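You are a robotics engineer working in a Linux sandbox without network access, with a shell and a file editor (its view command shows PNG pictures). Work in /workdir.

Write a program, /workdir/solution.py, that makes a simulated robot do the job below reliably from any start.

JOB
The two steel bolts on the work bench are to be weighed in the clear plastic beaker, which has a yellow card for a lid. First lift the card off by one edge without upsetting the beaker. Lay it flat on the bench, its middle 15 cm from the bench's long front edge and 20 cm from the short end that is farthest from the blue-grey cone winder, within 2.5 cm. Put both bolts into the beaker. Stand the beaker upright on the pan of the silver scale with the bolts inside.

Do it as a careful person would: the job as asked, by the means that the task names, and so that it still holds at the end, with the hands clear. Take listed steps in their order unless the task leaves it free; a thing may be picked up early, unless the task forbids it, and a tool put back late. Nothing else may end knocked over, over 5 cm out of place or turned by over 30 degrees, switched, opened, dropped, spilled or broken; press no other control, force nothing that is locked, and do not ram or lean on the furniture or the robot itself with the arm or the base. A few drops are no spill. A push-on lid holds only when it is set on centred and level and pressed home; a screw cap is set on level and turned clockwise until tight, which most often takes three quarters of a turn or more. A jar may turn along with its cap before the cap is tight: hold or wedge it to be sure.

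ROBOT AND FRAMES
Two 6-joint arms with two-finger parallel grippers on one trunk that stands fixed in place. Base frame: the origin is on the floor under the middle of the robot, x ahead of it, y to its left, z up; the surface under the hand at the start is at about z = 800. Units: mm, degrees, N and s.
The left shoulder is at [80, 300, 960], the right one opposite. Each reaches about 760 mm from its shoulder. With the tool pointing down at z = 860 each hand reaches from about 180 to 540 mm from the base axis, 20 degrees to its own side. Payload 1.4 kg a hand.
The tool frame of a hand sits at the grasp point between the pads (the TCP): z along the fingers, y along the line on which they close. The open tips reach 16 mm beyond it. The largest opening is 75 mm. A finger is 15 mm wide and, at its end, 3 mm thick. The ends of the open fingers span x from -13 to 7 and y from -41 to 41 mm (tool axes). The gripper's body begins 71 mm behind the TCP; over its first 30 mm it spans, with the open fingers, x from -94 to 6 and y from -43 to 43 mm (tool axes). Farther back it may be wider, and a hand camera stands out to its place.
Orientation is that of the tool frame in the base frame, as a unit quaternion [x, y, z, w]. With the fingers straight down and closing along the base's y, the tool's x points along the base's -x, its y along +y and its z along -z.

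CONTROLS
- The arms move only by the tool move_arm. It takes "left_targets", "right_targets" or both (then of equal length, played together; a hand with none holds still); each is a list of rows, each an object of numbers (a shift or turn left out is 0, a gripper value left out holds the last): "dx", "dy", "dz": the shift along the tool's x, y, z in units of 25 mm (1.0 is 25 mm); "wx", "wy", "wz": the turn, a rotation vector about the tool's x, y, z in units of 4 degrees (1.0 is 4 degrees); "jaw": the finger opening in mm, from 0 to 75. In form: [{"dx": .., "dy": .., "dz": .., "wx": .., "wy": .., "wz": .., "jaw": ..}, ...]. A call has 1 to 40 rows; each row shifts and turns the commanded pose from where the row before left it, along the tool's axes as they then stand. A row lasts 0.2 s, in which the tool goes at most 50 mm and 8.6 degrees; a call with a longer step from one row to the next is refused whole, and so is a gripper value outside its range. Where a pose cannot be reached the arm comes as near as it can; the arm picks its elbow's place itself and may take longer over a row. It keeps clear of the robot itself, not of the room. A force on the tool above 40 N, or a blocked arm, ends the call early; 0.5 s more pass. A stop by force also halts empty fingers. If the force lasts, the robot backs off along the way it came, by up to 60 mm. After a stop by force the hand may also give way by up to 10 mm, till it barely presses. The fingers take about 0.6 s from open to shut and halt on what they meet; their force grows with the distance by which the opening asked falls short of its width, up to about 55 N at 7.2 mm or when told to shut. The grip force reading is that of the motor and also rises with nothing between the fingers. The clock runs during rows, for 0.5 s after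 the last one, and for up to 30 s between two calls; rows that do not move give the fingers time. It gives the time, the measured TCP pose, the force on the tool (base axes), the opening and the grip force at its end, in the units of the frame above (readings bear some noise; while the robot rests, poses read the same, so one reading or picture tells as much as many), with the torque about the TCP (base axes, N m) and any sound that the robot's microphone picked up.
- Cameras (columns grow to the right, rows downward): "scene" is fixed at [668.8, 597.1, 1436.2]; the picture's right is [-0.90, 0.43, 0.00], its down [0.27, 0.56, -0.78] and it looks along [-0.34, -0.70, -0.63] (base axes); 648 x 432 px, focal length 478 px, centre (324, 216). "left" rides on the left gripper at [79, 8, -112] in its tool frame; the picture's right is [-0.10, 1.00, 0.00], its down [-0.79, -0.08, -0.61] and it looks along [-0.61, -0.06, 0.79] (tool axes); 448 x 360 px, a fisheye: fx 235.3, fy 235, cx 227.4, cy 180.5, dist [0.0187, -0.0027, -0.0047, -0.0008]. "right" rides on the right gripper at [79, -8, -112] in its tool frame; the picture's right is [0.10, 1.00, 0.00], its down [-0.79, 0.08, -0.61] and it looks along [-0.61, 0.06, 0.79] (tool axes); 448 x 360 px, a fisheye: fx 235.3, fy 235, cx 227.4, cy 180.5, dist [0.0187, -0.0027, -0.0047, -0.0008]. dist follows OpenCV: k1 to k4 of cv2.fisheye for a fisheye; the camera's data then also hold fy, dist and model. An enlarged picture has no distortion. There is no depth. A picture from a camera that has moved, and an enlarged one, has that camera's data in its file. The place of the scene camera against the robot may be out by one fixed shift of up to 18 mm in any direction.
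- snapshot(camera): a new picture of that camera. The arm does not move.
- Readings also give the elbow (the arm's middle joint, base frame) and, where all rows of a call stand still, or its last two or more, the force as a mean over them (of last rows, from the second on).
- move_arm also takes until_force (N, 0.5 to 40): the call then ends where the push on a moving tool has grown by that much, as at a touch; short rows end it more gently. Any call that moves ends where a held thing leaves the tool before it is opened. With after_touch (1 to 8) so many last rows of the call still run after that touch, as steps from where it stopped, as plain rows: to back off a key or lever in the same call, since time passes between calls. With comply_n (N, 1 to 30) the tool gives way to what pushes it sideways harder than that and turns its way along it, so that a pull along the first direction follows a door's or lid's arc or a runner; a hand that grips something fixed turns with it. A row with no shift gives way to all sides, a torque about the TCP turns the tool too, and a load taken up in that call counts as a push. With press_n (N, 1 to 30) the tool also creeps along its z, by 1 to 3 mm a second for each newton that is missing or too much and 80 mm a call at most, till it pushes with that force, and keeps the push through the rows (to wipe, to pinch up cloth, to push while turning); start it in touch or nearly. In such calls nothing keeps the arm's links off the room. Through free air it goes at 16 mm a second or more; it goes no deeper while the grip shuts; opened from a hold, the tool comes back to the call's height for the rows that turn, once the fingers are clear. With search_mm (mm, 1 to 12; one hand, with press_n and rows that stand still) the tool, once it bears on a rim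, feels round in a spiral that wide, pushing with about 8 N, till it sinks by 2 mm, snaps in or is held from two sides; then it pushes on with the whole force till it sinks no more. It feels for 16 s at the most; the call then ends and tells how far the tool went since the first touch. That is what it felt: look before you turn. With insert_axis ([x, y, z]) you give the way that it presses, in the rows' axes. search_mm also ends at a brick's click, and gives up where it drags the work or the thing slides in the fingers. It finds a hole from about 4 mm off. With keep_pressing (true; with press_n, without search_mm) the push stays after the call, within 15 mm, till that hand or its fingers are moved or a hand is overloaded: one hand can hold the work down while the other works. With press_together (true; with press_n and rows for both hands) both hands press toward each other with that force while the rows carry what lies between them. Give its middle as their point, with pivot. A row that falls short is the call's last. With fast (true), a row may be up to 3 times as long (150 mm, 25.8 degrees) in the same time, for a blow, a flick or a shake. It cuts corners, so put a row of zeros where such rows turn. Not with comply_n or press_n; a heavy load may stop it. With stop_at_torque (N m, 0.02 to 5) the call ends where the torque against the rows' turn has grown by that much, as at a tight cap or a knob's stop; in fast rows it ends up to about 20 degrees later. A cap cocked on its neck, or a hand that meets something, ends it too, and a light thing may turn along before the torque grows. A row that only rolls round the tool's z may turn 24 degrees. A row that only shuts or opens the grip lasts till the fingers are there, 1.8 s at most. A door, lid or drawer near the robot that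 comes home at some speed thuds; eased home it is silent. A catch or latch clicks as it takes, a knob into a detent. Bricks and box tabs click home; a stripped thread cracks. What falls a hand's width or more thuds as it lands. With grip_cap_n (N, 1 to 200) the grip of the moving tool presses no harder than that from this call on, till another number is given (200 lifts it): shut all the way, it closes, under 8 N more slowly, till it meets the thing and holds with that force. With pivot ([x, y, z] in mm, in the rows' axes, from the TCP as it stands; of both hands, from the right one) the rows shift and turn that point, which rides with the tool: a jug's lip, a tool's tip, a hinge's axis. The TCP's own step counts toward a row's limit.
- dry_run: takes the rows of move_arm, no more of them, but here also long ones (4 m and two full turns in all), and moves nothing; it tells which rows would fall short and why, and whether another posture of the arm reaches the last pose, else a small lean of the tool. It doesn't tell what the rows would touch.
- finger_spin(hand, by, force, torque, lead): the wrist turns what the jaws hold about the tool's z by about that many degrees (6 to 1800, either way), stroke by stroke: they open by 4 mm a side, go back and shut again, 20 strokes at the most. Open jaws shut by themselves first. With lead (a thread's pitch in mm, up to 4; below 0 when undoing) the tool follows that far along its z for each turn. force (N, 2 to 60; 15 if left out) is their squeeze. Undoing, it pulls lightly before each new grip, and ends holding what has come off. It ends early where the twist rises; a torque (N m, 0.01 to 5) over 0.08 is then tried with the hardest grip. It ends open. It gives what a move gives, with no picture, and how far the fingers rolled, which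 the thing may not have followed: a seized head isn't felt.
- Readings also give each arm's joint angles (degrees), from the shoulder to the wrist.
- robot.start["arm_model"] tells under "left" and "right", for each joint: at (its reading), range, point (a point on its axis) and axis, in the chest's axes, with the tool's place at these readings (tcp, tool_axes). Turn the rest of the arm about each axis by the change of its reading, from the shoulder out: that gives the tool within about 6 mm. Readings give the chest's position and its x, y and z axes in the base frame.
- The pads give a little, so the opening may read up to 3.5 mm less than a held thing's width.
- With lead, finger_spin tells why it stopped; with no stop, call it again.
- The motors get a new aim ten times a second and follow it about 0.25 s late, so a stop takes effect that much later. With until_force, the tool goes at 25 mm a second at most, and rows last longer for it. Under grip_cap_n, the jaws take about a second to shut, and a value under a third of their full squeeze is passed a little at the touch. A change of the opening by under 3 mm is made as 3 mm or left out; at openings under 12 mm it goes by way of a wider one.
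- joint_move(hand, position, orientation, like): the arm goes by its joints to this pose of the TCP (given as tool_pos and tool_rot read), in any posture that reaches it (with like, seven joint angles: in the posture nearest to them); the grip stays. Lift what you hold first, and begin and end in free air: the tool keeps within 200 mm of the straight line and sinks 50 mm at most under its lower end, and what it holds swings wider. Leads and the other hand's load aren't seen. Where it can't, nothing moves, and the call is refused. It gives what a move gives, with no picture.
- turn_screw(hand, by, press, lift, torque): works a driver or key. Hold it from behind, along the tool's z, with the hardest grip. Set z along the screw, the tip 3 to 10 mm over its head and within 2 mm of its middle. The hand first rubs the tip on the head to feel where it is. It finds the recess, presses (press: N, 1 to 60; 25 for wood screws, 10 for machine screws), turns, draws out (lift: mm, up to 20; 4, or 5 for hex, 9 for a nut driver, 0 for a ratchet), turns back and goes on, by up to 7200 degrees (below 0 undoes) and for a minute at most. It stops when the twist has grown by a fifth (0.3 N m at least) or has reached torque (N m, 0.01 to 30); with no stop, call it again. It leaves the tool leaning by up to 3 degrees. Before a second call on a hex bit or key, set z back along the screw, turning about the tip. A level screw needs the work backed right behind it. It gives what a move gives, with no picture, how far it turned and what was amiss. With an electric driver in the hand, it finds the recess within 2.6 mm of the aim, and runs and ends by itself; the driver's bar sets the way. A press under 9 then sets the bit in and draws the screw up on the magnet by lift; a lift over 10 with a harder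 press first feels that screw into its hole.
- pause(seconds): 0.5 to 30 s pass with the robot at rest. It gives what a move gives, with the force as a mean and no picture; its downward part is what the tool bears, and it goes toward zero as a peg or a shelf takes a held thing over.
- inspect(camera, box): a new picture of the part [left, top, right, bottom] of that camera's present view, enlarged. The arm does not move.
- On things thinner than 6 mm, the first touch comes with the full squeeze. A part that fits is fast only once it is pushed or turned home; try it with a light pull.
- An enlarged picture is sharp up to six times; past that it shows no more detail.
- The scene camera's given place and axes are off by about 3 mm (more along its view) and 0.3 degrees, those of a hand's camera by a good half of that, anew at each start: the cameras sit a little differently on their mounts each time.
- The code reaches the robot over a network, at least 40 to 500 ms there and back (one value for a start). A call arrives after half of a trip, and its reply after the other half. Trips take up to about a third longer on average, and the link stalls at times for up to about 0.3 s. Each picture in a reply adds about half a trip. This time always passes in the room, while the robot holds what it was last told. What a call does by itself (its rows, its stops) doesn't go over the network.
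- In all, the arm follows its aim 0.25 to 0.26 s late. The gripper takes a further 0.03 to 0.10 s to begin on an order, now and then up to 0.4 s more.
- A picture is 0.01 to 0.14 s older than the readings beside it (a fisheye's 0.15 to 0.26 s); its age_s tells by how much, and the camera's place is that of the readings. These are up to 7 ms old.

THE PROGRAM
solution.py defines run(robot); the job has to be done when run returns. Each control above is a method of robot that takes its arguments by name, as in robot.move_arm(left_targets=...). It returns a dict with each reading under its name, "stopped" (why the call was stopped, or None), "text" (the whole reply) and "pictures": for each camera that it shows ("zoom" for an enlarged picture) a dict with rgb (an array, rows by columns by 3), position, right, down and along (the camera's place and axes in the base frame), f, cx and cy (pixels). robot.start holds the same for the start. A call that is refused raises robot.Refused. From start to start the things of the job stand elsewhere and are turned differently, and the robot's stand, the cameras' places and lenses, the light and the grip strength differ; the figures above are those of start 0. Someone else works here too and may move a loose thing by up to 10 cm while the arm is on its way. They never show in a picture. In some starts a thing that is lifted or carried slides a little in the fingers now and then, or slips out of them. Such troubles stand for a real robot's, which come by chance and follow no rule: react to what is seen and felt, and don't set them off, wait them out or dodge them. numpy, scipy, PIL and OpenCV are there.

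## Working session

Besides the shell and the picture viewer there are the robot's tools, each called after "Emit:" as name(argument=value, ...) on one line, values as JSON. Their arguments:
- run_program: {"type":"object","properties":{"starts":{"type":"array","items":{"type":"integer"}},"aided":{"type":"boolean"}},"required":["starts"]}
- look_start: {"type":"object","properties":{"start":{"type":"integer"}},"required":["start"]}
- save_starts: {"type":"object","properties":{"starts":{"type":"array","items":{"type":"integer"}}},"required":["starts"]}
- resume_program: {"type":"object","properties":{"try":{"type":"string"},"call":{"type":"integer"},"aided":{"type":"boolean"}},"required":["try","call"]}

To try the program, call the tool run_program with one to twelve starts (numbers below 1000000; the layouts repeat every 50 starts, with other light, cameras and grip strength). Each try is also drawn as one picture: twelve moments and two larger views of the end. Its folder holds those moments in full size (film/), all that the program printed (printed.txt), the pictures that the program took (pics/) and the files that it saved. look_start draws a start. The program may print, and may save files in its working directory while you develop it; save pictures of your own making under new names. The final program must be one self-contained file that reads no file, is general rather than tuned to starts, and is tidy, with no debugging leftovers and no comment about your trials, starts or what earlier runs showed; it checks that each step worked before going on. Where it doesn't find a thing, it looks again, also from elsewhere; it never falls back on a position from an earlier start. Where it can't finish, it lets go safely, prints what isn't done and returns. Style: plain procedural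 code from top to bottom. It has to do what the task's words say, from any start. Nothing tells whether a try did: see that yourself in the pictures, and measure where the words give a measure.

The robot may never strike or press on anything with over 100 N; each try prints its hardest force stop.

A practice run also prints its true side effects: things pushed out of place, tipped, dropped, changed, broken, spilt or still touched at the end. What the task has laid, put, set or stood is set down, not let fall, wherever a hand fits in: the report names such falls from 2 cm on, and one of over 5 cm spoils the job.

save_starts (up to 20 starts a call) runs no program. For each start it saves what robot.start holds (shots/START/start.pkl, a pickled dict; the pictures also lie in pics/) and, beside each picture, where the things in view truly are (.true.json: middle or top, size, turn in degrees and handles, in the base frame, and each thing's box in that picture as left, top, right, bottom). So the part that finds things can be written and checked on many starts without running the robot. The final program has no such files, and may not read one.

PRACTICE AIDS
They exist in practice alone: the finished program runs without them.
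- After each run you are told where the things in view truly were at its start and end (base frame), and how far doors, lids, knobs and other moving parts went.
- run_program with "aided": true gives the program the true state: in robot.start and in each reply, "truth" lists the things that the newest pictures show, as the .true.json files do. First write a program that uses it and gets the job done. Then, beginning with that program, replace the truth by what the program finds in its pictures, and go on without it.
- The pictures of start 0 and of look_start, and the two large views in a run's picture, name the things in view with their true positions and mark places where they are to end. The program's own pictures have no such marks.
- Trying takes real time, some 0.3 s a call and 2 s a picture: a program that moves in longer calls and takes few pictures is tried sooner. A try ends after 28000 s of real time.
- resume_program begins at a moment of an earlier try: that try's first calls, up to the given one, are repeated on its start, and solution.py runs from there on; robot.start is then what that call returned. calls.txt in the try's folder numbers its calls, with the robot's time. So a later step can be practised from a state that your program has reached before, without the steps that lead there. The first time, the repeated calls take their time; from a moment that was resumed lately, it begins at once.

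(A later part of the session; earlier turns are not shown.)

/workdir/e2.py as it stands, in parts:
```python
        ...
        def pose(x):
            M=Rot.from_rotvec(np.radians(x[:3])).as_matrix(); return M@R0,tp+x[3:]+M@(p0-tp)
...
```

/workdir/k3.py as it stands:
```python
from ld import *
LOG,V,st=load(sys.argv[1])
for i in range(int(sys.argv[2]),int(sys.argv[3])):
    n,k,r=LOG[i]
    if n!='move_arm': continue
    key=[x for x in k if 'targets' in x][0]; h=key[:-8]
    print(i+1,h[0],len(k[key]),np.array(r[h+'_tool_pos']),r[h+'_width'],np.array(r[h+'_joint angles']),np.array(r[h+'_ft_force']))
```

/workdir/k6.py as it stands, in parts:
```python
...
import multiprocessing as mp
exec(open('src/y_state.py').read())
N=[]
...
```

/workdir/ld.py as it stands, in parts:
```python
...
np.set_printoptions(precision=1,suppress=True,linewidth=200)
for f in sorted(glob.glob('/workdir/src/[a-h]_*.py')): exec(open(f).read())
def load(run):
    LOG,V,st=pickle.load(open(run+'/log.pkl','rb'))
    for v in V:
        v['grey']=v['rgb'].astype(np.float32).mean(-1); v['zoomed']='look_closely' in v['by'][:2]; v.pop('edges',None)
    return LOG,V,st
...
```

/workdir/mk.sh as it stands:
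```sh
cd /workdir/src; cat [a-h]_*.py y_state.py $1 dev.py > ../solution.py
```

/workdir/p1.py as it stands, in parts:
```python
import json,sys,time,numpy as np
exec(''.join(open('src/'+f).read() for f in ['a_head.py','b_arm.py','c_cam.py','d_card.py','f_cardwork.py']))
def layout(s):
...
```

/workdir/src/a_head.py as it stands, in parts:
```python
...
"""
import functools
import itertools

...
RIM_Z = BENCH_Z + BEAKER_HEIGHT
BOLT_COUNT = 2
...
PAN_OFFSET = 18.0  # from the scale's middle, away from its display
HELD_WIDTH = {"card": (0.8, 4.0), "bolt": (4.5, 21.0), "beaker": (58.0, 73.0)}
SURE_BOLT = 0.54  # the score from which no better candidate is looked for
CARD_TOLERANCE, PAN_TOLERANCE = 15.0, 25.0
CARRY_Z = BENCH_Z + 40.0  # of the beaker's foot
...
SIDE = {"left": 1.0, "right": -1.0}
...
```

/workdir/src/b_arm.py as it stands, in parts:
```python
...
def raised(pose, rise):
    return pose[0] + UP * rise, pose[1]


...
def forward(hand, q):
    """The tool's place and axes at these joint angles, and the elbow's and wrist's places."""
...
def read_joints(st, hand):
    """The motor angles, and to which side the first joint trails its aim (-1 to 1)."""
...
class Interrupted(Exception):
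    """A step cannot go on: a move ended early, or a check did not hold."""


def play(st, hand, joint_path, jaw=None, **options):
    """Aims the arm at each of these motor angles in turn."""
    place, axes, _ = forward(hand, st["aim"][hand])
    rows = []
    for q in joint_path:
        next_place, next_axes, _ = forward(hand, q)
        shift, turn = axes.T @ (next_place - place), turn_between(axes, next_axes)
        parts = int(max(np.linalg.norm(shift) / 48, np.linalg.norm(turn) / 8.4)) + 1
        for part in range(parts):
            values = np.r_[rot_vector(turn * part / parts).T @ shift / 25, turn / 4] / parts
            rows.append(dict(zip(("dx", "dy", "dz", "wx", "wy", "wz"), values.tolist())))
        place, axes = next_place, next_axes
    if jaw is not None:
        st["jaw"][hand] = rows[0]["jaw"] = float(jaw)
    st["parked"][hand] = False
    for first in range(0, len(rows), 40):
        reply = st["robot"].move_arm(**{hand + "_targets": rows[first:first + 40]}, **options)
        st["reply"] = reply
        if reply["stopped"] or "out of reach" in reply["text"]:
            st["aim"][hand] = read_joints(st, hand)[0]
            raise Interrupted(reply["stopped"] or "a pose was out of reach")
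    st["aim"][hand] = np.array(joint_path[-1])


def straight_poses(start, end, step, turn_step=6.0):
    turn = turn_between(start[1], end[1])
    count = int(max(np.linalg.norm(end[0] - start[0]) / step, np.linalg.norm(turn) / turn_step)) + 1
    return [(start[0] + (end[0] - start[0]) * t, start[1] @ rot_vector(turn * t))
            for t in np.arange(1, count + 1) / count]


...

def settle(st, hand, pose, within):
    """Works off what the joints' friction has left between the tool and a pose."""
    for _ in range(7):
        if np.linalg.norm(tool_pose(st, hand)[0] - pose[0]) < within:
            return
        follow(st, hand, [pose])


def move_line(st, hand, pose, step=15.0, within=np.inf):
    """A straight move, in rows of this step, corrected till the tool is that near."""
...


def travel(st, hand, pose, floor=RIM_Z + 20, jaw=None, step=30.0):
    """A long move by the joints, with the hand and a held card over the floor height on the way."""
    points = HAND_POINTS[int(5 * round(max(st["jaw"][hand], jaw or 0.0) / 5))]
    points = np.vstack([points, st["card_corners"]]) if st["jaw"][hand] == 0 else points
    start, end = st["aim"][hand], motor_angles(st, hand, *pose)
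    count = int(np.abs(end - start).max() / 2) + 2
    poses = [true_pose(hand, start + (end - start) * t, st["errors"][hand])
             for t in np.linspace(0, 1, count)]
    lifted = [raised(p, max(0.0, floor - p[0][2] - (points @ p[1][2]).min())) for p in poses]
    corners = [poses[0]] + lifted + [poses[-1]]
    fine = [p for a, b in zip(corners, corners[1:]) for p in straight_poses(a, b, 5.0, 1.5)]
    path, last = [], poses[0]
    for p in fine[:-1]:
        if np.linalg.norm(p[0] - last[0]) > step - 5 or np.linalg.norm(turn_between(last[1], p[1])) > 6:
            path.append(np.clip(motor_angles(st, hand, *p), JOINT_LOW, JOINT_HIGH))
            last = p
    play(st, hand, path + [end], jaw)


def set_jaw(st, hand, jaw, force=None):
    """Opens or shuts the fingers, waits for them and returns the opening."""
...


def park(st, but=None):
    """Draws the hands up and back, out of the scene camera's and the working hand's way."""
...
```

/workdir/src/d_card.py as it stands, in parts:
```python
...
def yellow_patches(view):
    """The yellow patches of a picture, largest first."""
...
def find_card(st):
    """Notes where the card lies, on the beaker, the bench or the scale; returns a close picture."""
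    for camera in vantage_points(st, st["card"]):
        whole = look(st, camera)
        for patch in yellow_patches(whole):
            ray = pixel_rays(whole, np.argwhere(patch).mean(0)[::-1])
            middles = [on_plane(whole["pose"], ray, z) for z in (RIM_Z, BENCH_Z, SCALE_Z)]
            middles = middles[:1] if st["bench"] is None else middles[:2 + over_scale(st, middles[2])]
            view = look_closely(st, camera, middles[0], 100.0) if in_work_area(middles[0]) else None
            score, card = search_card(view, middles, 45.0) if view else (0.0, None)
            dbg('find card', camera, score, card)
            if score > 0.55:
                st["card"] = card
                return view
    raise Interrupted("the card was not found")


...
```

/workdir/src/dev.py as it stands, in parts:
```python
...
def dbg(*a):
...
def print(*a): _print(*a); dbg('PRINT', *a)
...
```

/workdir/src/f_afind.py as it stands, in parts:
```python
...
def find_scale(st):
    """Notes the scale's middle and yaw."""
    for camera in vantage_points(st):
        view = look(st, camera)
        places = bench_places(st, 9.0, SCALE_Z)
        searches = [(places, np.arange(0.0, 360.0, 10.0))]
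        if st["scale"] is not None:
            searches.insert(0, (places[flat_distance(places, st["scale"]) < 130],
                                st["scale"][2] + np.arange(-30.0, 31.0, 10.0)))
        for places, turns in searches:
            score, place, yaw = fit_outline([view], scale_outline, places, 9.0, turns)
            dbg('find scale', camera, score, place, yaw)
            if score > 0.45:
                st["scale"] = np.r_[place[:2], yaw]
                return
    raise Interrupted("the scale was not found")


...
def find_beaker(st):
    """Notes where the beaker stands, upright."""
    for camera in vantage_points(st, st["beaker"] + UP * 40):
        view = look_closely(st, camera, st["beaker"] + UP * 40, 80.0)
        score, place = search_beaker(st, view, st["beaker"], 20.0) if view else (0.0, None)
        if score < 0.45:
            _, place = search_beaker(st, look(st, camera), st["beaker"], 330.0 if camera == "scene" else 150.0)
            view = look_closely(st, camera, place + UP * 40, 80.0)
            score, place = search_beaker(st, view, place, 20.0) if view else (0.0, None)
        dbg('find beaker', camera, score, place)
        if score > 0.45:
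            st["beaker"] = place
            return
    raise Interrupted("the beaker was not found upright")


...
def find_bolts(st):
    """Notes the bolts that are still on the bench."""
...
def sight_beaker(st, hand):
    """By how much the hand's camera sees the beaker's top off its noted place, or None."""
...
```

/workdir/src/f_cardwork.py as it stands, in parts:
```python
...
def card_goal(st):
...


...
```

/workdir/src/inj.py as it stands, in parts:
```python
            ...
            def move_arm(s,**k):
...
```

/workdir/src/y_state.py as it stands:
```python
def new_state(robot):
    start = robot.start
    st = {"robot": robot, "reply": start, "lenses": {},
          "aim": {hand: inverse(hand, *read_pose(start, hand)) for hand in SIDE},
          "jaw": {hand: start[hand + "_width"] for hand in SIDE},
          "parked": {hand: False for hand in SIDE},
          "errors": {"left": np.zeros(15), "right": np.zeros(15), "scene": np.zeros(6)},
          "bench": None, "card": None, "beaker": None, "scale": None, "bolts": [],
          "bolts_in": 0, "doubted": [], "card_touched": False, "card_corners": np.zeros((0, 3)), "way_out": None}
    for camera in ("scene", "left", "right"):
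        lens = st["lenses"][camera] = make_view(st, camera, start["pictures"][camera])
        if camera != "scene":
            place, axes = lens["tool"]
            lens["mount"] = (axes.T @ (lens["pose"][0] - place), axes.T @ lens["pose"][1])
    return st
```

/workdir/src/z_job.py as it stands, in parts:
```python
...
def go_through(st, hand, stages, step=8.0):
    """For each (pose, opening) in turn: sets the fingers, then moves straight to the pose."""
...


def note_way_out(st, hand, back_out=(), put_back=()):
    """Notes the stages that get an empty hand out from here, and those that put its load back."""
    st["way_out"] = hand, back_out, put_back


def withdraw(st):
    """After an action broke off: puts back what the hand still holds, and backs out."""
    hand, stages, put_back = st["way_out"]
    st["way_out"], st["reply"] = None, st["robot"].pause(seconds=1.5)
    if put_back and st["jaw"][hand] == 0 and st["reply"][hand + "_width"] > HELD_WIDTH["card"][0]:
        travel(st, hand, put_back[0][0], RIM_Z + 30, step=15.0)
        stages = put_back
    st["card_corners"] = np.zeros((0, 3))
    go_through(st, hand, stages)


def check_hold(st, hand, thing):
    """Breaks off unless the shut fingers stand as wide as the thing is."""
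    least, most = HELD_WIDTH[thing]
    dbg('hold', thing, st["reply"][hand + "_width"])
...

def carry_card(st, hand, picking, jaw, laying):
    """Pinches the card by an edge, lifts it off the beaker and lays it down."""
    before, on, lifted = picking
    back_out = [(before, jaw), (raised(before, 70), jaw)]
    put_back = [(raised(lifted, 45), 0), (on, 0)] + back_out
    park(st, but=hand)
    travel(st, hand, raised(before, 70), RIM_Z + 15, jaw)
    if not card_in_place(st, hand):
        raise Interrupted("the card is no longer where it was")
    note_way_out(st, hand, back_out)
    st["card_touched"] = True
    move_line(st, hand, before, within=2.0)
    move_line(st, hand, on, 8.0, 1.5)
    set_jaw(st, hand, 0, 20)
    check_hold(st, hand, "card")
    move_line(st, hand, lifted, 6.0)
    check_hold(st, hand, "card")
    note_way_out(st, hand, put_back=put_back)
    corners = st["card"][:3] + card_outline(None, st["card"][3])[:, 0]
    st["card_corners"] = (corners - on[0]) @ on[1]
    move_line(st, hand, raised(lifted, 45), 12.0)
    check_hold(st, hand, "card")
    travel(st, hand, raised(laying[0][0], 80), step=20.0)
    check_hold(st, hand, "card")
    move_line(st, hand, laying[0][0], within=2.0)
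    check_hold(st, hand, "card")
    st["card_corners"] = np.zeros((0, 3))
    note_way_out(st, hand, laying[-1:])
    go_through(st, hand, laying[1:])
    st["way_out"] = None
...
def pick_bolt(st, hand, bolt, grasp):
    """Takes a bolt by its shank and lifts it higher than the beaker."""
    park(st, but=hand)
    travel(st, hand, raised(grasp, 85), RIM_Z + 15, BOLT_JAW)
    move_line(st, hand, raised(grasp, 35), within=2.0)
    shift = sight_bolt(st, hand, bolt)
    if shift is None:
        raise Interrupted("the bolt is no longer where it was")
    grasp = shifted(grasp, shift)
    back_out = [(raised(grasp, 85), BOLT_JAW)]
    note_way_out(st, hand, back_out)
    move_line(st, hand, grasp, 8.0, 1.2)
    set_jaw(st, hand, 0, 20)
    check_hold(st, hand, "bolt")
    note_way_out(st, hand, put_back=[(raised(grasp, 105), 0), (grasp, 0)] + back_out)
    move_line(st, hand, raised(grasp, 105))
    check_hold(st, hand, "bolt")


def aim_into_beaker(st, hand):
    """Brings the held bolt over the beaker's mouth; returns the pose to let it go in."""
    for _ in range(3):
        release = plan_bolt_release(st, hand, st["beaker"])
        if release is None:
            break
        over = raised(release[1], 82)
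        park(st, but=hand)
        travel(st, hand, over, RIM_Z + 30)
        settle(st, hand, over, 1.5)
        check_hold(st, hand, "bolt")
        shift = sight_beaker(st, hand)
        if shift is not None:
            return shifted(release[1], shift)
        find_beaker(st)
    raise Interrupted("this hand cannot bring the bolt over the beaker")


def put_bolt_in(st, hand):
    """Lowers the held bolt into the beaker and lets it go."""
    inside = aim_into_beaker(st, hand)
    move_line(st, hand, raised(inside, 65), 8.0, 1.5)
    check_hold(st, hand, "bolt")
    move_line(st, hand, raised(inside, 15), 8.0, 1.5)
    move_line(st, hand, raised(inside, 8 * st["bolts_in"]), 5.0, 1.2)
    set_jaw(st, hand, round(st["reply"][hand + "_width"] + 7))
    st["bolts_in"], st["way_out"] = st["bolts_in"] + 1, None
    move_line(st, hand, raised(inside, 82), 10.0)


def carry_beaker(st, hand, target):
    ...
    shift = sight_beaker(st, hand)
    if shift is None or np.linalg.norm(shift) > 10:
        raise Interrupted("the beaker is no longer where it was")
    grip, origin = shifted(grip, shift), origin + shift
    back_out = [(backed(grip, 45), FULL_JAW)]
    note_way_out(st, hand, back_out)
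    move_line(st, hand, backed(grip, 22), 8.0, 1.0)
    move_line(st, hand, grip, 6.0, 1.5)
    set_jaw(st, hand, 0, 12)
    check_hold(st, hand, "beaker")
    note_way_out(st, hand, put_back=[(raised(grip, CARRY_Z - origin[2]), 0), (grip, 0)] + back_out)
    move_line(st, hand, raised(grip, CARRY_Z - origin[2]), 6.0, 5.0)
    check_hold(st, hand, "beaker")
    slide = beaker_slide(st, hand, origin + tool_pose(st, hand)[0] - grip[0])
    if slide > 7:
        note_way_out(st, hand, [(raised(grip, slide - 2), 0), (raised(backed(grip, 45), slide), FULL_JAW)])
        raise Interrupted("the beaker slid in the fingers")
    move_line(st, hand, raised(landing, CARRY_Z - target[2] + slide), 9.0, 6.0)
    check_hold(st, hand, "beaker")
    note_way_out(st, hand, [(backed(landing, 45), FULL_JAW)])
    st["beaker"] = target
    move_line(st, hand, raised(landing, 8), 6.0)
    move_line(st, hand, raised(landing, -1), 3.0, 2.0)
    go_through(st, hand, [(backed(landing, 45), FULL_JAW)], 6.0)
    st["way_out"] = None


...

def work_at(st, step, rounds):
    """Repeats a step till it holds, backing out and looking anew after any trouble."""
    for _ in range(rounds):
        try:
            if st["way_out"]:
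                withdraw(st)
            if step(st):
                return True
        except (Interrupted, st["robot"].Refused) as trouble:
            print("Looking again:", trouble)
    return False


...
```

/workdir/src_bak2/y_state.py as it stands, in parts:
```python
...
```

```bash
cd /workdir && cat > sub.py <<'E'
def sub(p,old,new):
    p='/workdir/src/'+p; s=open(p).read(); assert s.count(old)==1,(p,s.count(old),old); open(p,'w').write(s.replace(old,new))
E
python3 - <<'E'
import sys; sys.path.insert(0,'/workdir')
from sub import sub
sub('b_arm.py','''            st["aim"][hand] = read_joints(st, hand)[0]
            raise''','''            st["aim"][hand], st["adrift"][hand] = read_joints(st, hand)[0], not reply["stopped"]
            raise''')
sub('b_arm.py','''def settle(st, hand, pose, within):
    """Works off what the joints' friction has left between the tool and a pose."""
    for _ in range(7):''','''def settle(st, hand, pose, within, tries=7):
    """Works off what the joints' friction has left between the tool and a pose."""
    for _ in range(tries):''')
sub('b_arm.py','''    play(st, hand, path + [end], jaw)
''','''    play(st, hand, path + [end], jaw)
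    if st["adrift"][hand]:
        restate_aim(st, hand)
''')
sub('b_arm.py','''def straight_poses(''','''def restate_aim(st, hand):
    """Rows are relative: after some fell short, this gives the arm its aim as a whole pose."""
    place, axes, _ = forward(hand, st["aim"][hand])
    st["adrift"][hand] = False
    st["reply"] = st["robot"].joint_move(
        hand=hand, position=place.tolist(), orientation=Rotation.from_matrix(axes).as_quat().tolist(),
        like=list(st["reply"][hand + "_joint angles"]))


def straight_poses(''')
sub('y_state.py','''          "parked": {hand: False for hand in SIDE},
''','''          "parked": {hand: False for hand in SIDE}, "adrift": {hand: False for hand in SIDE},
          "rolls": itertools.cycle([(-65, 0, 65), (-45, 20, 80), (-80, -20, 45)]),
''')
sub('z_job.py','''    move_line(st, hand, raised(landing, -1), 3.0, 2.0)
''','''    move_line(st, hand, raised(landing, -1), 3.0)
    settle(st, hand, raised(landing, -1), 2.5, tries=2)
''')
E
cat > k7.py <<'E'
from ld import *
for f in sorted(glob.glob('shots/*/start.pkl'),key=lambda f:int(f.split('/')[1])):
    s=pickle.load(open(f,'rb')); o=[]
    for cam in ('scene',):
        v=s['pictures'][cam]; P=yellow_patches(v)
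        import json; t=json.load(open(glob.glob(os.path.dirname(f)+'/pics/*%s.true.json'%cam)[0]))
        t=t if isinstance(t,list) else t.get('things',t); c=[x for x in t if 'card' in x['name']]
        if not c: o.append('nocard'); continue
        b=c[0]['box']; o.append([(int(p.sum()),int(b[0]<np.argwhere(p).mean(0)[1]<b[2] and b[1]<np.argwhere(p).mean(0)[0]<b[3])) for p in P])
    if o[0]=='nocard' or len(o[0])!=1 or not o[0][0][1]: print(f.split('/')[1],o)
E
python3 k7.py; ls shots | wc -l
```

```text
27 [[(3081, 1), (465, 0)]]
30 [[(4662, 1), (989, 0)]]
32 [[(3418, 1), (375, 0)]]
34 [[(5214, 1), (831, 0)]]
36 [[(5019, 1), (181, 0)]]
37 [[(5534, 1), (697, 0)]]
38 [[(3727, 1), (340, 0)]]
40
```

```bash
cd /workdir && python3 - <<'E'
import sys; sys.path.insert(0,'/workdir')
from sub import sub
sub('a_head.py','import functools\n','import contextlib\nimport functools\n')
sub('b_arm.py','''    """A step cannot go on: a move ended early, or a check did not hold."""
''','''    """A step cannot go on: a move ended early, or a check did not hold."""


class NotFound(Interrupted):
    """No camera saw the thing, from any of its vantage points."""
''')
sub('d_card.py','raise Interrupted("the card was not found")','raise NotFound("the card was not found")')
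sub('f_afind.py','raise Interrupted("the scale was not found")','raise NotFound("the scale was not found")')
sub('f_afind.py','raise Interrupted("the beaker was not found upright")','raise NotFound("the beaker was not found upright")')
sub('z_job.py','''        travel(st, hand, put_back[0][0], RIM_Z + 30, step=15.0)
        stages = put_back
    st["card_corners"] = np.zeros((0, 3))
    go_through(st, hand, stages)
''','''        stages = put_back
        with contextlib.suppress(Interrupted):
            travel(st, hand, stages[0][0], RIM_Z + 30, step=15.0)
    st["card_corners"] = np.zeros((0, 3))
    for stage in stages:
        with contextlib.suppress(Interrupted):
            go_through(st, hand, [stage])
''')
sub('z_job.py','''    st["card_corners"] = (corners - on[0]) @ on[1]
''','''    st["card_corners"] = (corners - on[0]) @ on[1]
    st["card"] = np.r_[card_goal(st), st["card"][3]]
''')
sub('z_job.py','''    st["bolts_in"], st["way_out"] = st["bolts_in"] + 1, None
    move_line(st, hand, raised(inside, 82), 10.0)
''','''    note_way_out(st, hand, [(raised(inside, 82), st["jaw"][hand])])
    move_line(st, hand, raised(inside, 82), 10.0)
    st["way_out"] = None
    if sight_beaker(st, hand) is None:
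        raise Interrupted("the beaker is not under the hand that let the bolt go")
    st["bolts_in"] += 1
''')
sub('z_job.py','''    find_beaker(st)
    find_bolts(st)
    if not st["bolts"]:
        return True
''','''    if st["bolts_in"] == BOLT_COUNT:
        return True
    find_beaker(st)
    find_bolts(st)
    if not st["bolts"]:
        raise NotFound("a bolt was not found")
''')
s=open('/workdir/src/z_job.py').read()
s=s[:s.index('def work_at(')]+'''def rest_step(st):
    park(st)
    return True


def work_at(st, step, rounds):
    """Repeats a step till it holds, backing out and looking anew after any trouble."""
    vain_searches = 0
    for _ in range(rounds):
        try:
            if st["way_out"]:
                withdraw(st)
            if step(st):
                return True
        except (Interrupted, st["robot"].Refused) as trouble:
            print("Trouble:", trouble)
            vain_searches += isinstance(trouble, NotFound)
            if vain_searches == 2:
                break
    return False


def run(robot):
    st = new_state(robot)
    card = ("laying the card at its place", card_step, 7)
    bolts = ("putting both bolts into the beaker", bolts_step, 12)
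    beaker = ("standing the beaker on the scale", beaker_step, 7)
    done = {part: False for part, _, _ in (card, bolts, beaker)}
    if work_at(st, survey_step, 4):
        # The card and the beaker come twice: they may have been moved in the meantime.
        for part, step, rounds in (card, bolts, beaker, card, beaker):
            done[part] = work_at(st, step, rounds)
            if st["card"][2] == RIM_Z:
                break
    work_at(st, rest_step, 3)
    for part, holds in done.items():
        if not holds:
            print("Not done:", part)
'''
open('/workdir/src/z_job.py','w').write(s)
E
python3 k3.py runs/019_start27 205 224 | cut -c1-110
```

```text
206 l 8 [425.2  39.9 878.9] 67.3 [ 34.8  17.1   0.  117.4   1.9  88.4   0.8] [-2.7  1.9  0. ]
207 l 7 [421.5  42.7 911.9] 67.3 [ 34.7  13.6   0.  112.8  11.4  88.3   0.8] [-0.3  0.5 -3.4]
208 l 1 [422.6  40.9 915.5] 67.3 [ 34.7  13.5   0.  112.3  11.6  88.    0.7] [ 0.7  0.1 -5.2]
211 l 16 [441.7  77.  918.2] 53.7 [ 29.5  12.2   0.  113.7  10.9  87.9   0.6] [-2.1  0.9  0. ]
213 l 6 [425.9  39.6 926.7] 0.0 [ 34.6  12.4   0.  112.   11.3  88.1   0.9] [0.6 1.6 1.9]
214 l 2 [424.2  40.  919.2] 0.0 [ 34.8  13.    0.  112.6  10.8  88.3   0.9] [1.2 0.8 2.3]
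215 l 6 [424.3  40.9 879.5] 0.0 [ 34.7  16.8   0.  117.6   2.   88.3   1. ] [0.1 0.4 2.6]
216 l 3 [425.   40.  880.5] 39.4 [ 34.7  16.8   0.  117.5   1.8  88.1   0.8] [-0.5  0.1  2.9]
217 l 6 [385.8  67.8 887. ] 39.4 [ 34.7   7.    0.  127.4   2.8  88.4   0.7] [ 5.8 -4.4 -2.2]
218 l 1 [386.2  68.2 887.2] 39.4 [ 34.6   7.    0.  127.4   2.8  88.2   0.7] [ 1.  -0.6 -2.6]
219 l 1 [386.6  68.4 887.9] 39.4 [ 34.5   7.    0.  127.4   2.7  88.2   0.7] [ 0.2 -0.9 -3.2]
220 l 1 [387.1  68.2 888.7] 39.4 [ 34.5   6.9   0.  127.3   2.7  88.2   0.7] [ 1.2 -2.1 -2.7]
221 l 1 [387.5  66.5 890.3] 39.4 [ 34.7   6.9   0.  127.1   2.7  88.2   0.8] [ 2.7 -1.6 -3.2]
222 l 10 [266.4 337.8 970. ] 39.4 [ -9.7  -4.6   0.  111.1  72.8  88.4  -9. ] [ 1.6 -0.4 -1.6]
```

```bash
cd /workdir && python3 - <<'E'
import sys; sys.path.insert(0,'/workdir')
from sub import sub
s=open('/workdir/src/z_job.py').read()
a=s.index('def note_way_out('); b=s.index('def carry_card(')
s=s[:a]+'''def is_held(st, hand, thing):
    """Whether the shut fingers stand as wide as the thing is."""
    least, most = HELD_WIDTH[thing]
    dbg('hold', thing, st["reply"][hand + "_width"])
    return least < st["reply"][hand + "_width"] < most


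def check_hold(st, hand, thing):
    if not is_held(st, hand, thing):
        raise Interrupted("the %s is not in the fingers" % thing)


def note_way_out(st, hand, stages, load=None):
    """Notes the stages that get the hand out from here; with a load, they put that back."""
    st["way_out"] = hand, stages, load


def withdraw(st):
    """After an action broke off: puts back what the hand still holds, and backs out."""
    (hand, stages, load), st["way_out"] = st["way_out"], None
    if load:
        with contextlib.suppress(Interrupted):
            set_jaw(st, hand, 0, GRIP_FORCE[load])
            check_hold(st, hand, load)
            travel(st, hand, stages[0][0], RIM_Z + 30, step=15.0)
        st["card_corners"] = np.zeros((0, 3))
    for pose, jaw in stages:
        if load and st["jaw"][hand] == 0 and not is_held(st, hand, load):
            break
        with contextlib.suppress(Interrupted):
            go_through(st, hand, [(pose, jaw)])


'''+s[b:]
open('/workdir/src/z_job.py','w').write(s)
sub('z_job.py','note_way_out(st, hand, put_back=put_back)','note_way_out(st, hand, put_back, "card")')
sub('z_job.py','note_way_out(st, hand, put_back=[(raised(grasp, 105), 0), (grasp, 0)] + back_out)','note_way_out(st, hand, [(raised(grasp, 105), 0), (grasp, 0)] + back_out, "bolt")')
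sub('z_job.py','note_way_out(st, hand, put_back=[(raised(grip, CARRY_Z - origin[2]), 0), (grip, 0)] + back_out)','note_way_out(st, hand, [(raised(grip, CARRY_Z - origin[2]), 0), (grip, 0)] + back_out, "beaker")')
sub('z_job.py','''    set_jaw(st, hand, 0, 20)
    check_hold(st, hand, "card")''','''    set_jaw(st, hand, 0, GRIP_FORCE["card"])
    check_hold(st, hand, "card")''')
sub('z_job.py','''    set_jaw(st, hand, 0, 20)
    check_hold(st, hand, "bolt")''','''    set_jaw(st, hand, 0, GRIP_FORCE["bolt"])
    check_hold(st, hand, "bolt")''')
sub('z_job.py','set_jaw(st, hand, 0, 12)','set_jaw(st, hand, 0, GRIP_FORCE["beaker"])')
sub('a_head.py','SURE_BOLT =','GRIP_FORCE = {"card": 20, "bolt": 20, "beaker": 12}\nSURE_BOLT =')
E
cat runs/0{13,14,20}_*/notes.txt | grep "hold " | awk '{print $3,$4}' | sort | uniq -c | awk '{printf "%s:%s(%s) ",$2,$3,$1}'; echo; python3 k3.py runs/014_start15 190 197 | cut -c1-100
cat > solution.py <<'E'
import numpy as np
def run(robot):
    s=robot.start; h='right'
    print(s[h+'_tool_pos'],s[h+'_tool_rot'])
    r=robot.move_arm(right_targets=[{'dz':-1.0}]*3); print(r[h+'_tool_pos'],r[h+'_tool_rot'])
    p=np.array(r[h+'_tool_pos'])+[5,5,15]
    r=robot.joint_move(hand=h,position=p.tolist(),orientation=r[h+'_tool_rot'],like=list(r[h+'_joint angles'])); print(p,r[h+'_tool_pos'],r[h+'_tool_rot'],r['time'],r['stopped'],r['text'][-400:])
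    r=robot.move_arm(right_targets=[{'dz':0.0}]*3); print(r[h+'_tool_pos'],r[h+'_tool_rot'],r['time'])
    r=robot.joint_move(hand=h,position=p.tolist(),orientation=r[h+'_tool_rot'],like=list(r[h+'_joint angles'])); print(p,r[h+'_tool_pos'],r[h+'_tool_rot'],r['time'])
E
```

```text
beaker:0.0(2) beaker:0.2(2) beaker:0.6(1) beaker:66.9(4) beaker:67.0(12) beaker:67.1(4) beaker:67.2(9) beaker:67.3(4) beaker:67.5(14) beaker:67.7(9) beaker:67.8(1) beaker:67.9(8) beaker:68.0(5) beaker:68.1(3) beaker:68.2(15) beaker:68.3(5) beaker:68.4(3) beaker:68.5(3) beaker:68.8(3) bolt:0.0(2) bolt:0.7(1) bolt:6.9(4) bolt:7.0(25) bolt:7.1(15) bolt:7.2(63) bolt:7.3(41) bolt:7.4(14) bolt:7.5(10) bolt:7.6(11) bolt:7.7(6) bolt:7.8(4) card:1.3(5) card:1.4(14) card:1.5(30) card:1.6(40) card:1.7(15) card:1.8(6) card:1.9(5) card:2.0(5) 
191 l 5 [469.2 -59.6 912.1] 67.7 [41.5 33.5  0.  85.1 17.4 90.5 -0.8] [ 5.4 -5.  -1.7]
192 l 1 [469.5 -62.4 915.6] 67.7 [41.7 33.4  0.  84.7 17.4 90.5 -0.9] [ 6.7 -4.3 -2. ]
193 l 1 [470.  -62.5 916.4] 67.7 [41.7 33.3  0.  84.7 17.3 90.5 -0.9] [ 5.1 -4.  -2. ]
194 l 14 [503.1 118.3 917.3] 38.9 [ 22.4  18.7   0.  106.6   9.5  90.2  -0.7] [-3.1  0.9 -0.3]
195 l 23 [470.4 -64.4 919.4] 0.0 [41.8 33.2  0.  84.5 17.  90.6 -0.5] [-6.5  5.8 -2.2]
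196 l 5 [470.3 -63.8 886.4] 0.0 [41.8 35.4  0.  88.8 10.7 90.6 -0.7] [-1.1  0.2  3.2]
197 l 3 [469.3 -63.5 884.2] 75.0 [41.9 35.4  0.  89.2 10.3 90.6 -0.8] [-1.1  1.4  0.4]
```

Emit:
resume_program(try="020_start33", call=2, aided=true)

```text
start 33: the program crashed; ended at 5 s after 2 calls; force stops 0; side effects: none; picture: runs/021_start33/film.png
truly, at the start (base frame, mm): batch record card middle [613.0, -43.0, 886.0], turned 2.0 degrees; work bench top top [520.0, 350.0, 800.0], turned -90.0 degrees; steel bolt middle [401.0, -64.0, 813.0], turned 175.0 degrees; measuring beaker middle [613.0, -43.0, 843.0], turned 2.0 degrees; steel bolt middle [528.0, 73.0, 813.0], turned -102.0 degrees; bench scale pan top [508.0, 200.0, 818.0], turned -90.0 degrees; bench scale middle [490.0, 200.0, 809.0], turned -90.0 degrees; bench scale tare button middle [404.0, 145.0, 819.0], slid to -0.0 (shut 0.0, open 2.0); quilt swatch middle [660.0, 210.0, 808.0]; thickness gauge needle middle [676.0, 397.0, 935.0], turned to 298.8 degrees (shut -5.0, open 305.0); gauge plunger middle [710.0, 400.0, 983.0], slid to 49.8 (shut 0.0, open 50.0); nearly empty cone middle [660.0, 590.0, 884.0], turned 50.0 degrees
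truly, at the end (base frame, mm): batch record card middle [613.0, -43.0, 886.0], turned 2.0 degrees; work bench top top [520.0, 350.0, 800.0], turned -90.0 degrees; steel bolt middle [401.0, -64.0, 813.0], turned 175.0 degrees; measuring beaker middle [613.0, -43.0, 843.0], turned 2.0 degrees; steel bolt middle [528.0, 73.0, 813.0], turned -102.0 degrees; bench scale pan top [508.0, 200.0, 818.0], turned -90.0 degrees; bench scale tare button middle [404.0, 145.0, 819.0], slid to -0.0 (shut 0.0, open 2.0); bench scale middle [490.0, 200.0, 809.0], turned -90.0 degrees; thickness gauge needle middle [676.0, 397.0, 935.0], turned to 298.8 degrees (shut -5.0, open 305.0); quilt swatch middle [660.0, 210.0, 808.0]; gauge plunger middle [710.0, 400.0, 983.0], slid to 49.8 (shut 0.0, open 50.0)
truly, parts that move: bench scale tare button slides from 0 (shut) to 2 (open) mm: -0 at the start, -0 to -0 on the way, -0 at the end; thickness gauge needle turns from -5 (shut) to 305 (open) degrees: 298.8 at the start, 298.8 to 298.8 on the way, 298.8 at the end; gauge plunger slides from 0 (shut) to 50 (open) mm: 49.8 at the start, 49.8 to 49.8 on the way, 49.8 at the end
[267.3, -339.5, 973.7] [0.002, 1.0, -0.001, -0.003]
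[265.1, -339.8, 1032.8] [0.003, 1.0, -0.001, 0.0]
Traceback (most recent call last):
  File "solution.py", line 7, in run
    r=robot.joint_move(hand=h,position=p.tolist(),orientation=r[h+'_tool_rot'],like=list(r[h+'_joint angles'])); print(p,r[h+'_tool_pos'],r[h+'_tool_rot'],r['time'],r['stopped'],r['text'][-400:])
Refused: it found no way there; nothing moved
```

```bash
cd /workdir && python3 - <<'E'
import sys; sys.path.insert(0,'/workdir')
from sub import sub
s=open('/workdir/src/b_arm.py').read()
s=s[:s.index('def restate_aim(')]+s[s.index('def straight_poses('):]
open('/workdir/src/b_arm.py','w').write(s)
sub('b_arm.py','''    if st["adrift"][hand]:
        restate_aim(st, hand)
''','''    if st["adrift"][hand]:  # rows fell short before; in free air the arm is where it is aimed
        st["aim"][hand], st["adrift"][hand] = read_joints(st, hand)[0], False
''')
sub('a_head.py','"card": (0.8, 4.0)','"card": (0.9, 4.0)')
E
sh mk.sh z_job.py; python3 -c "import ast;ast.parse(open('/workdir/solution.py').read())"; python3 -m pyflakes solution.py 2>&1 | head
```

```text
python3.13: No module named pyflakes
```

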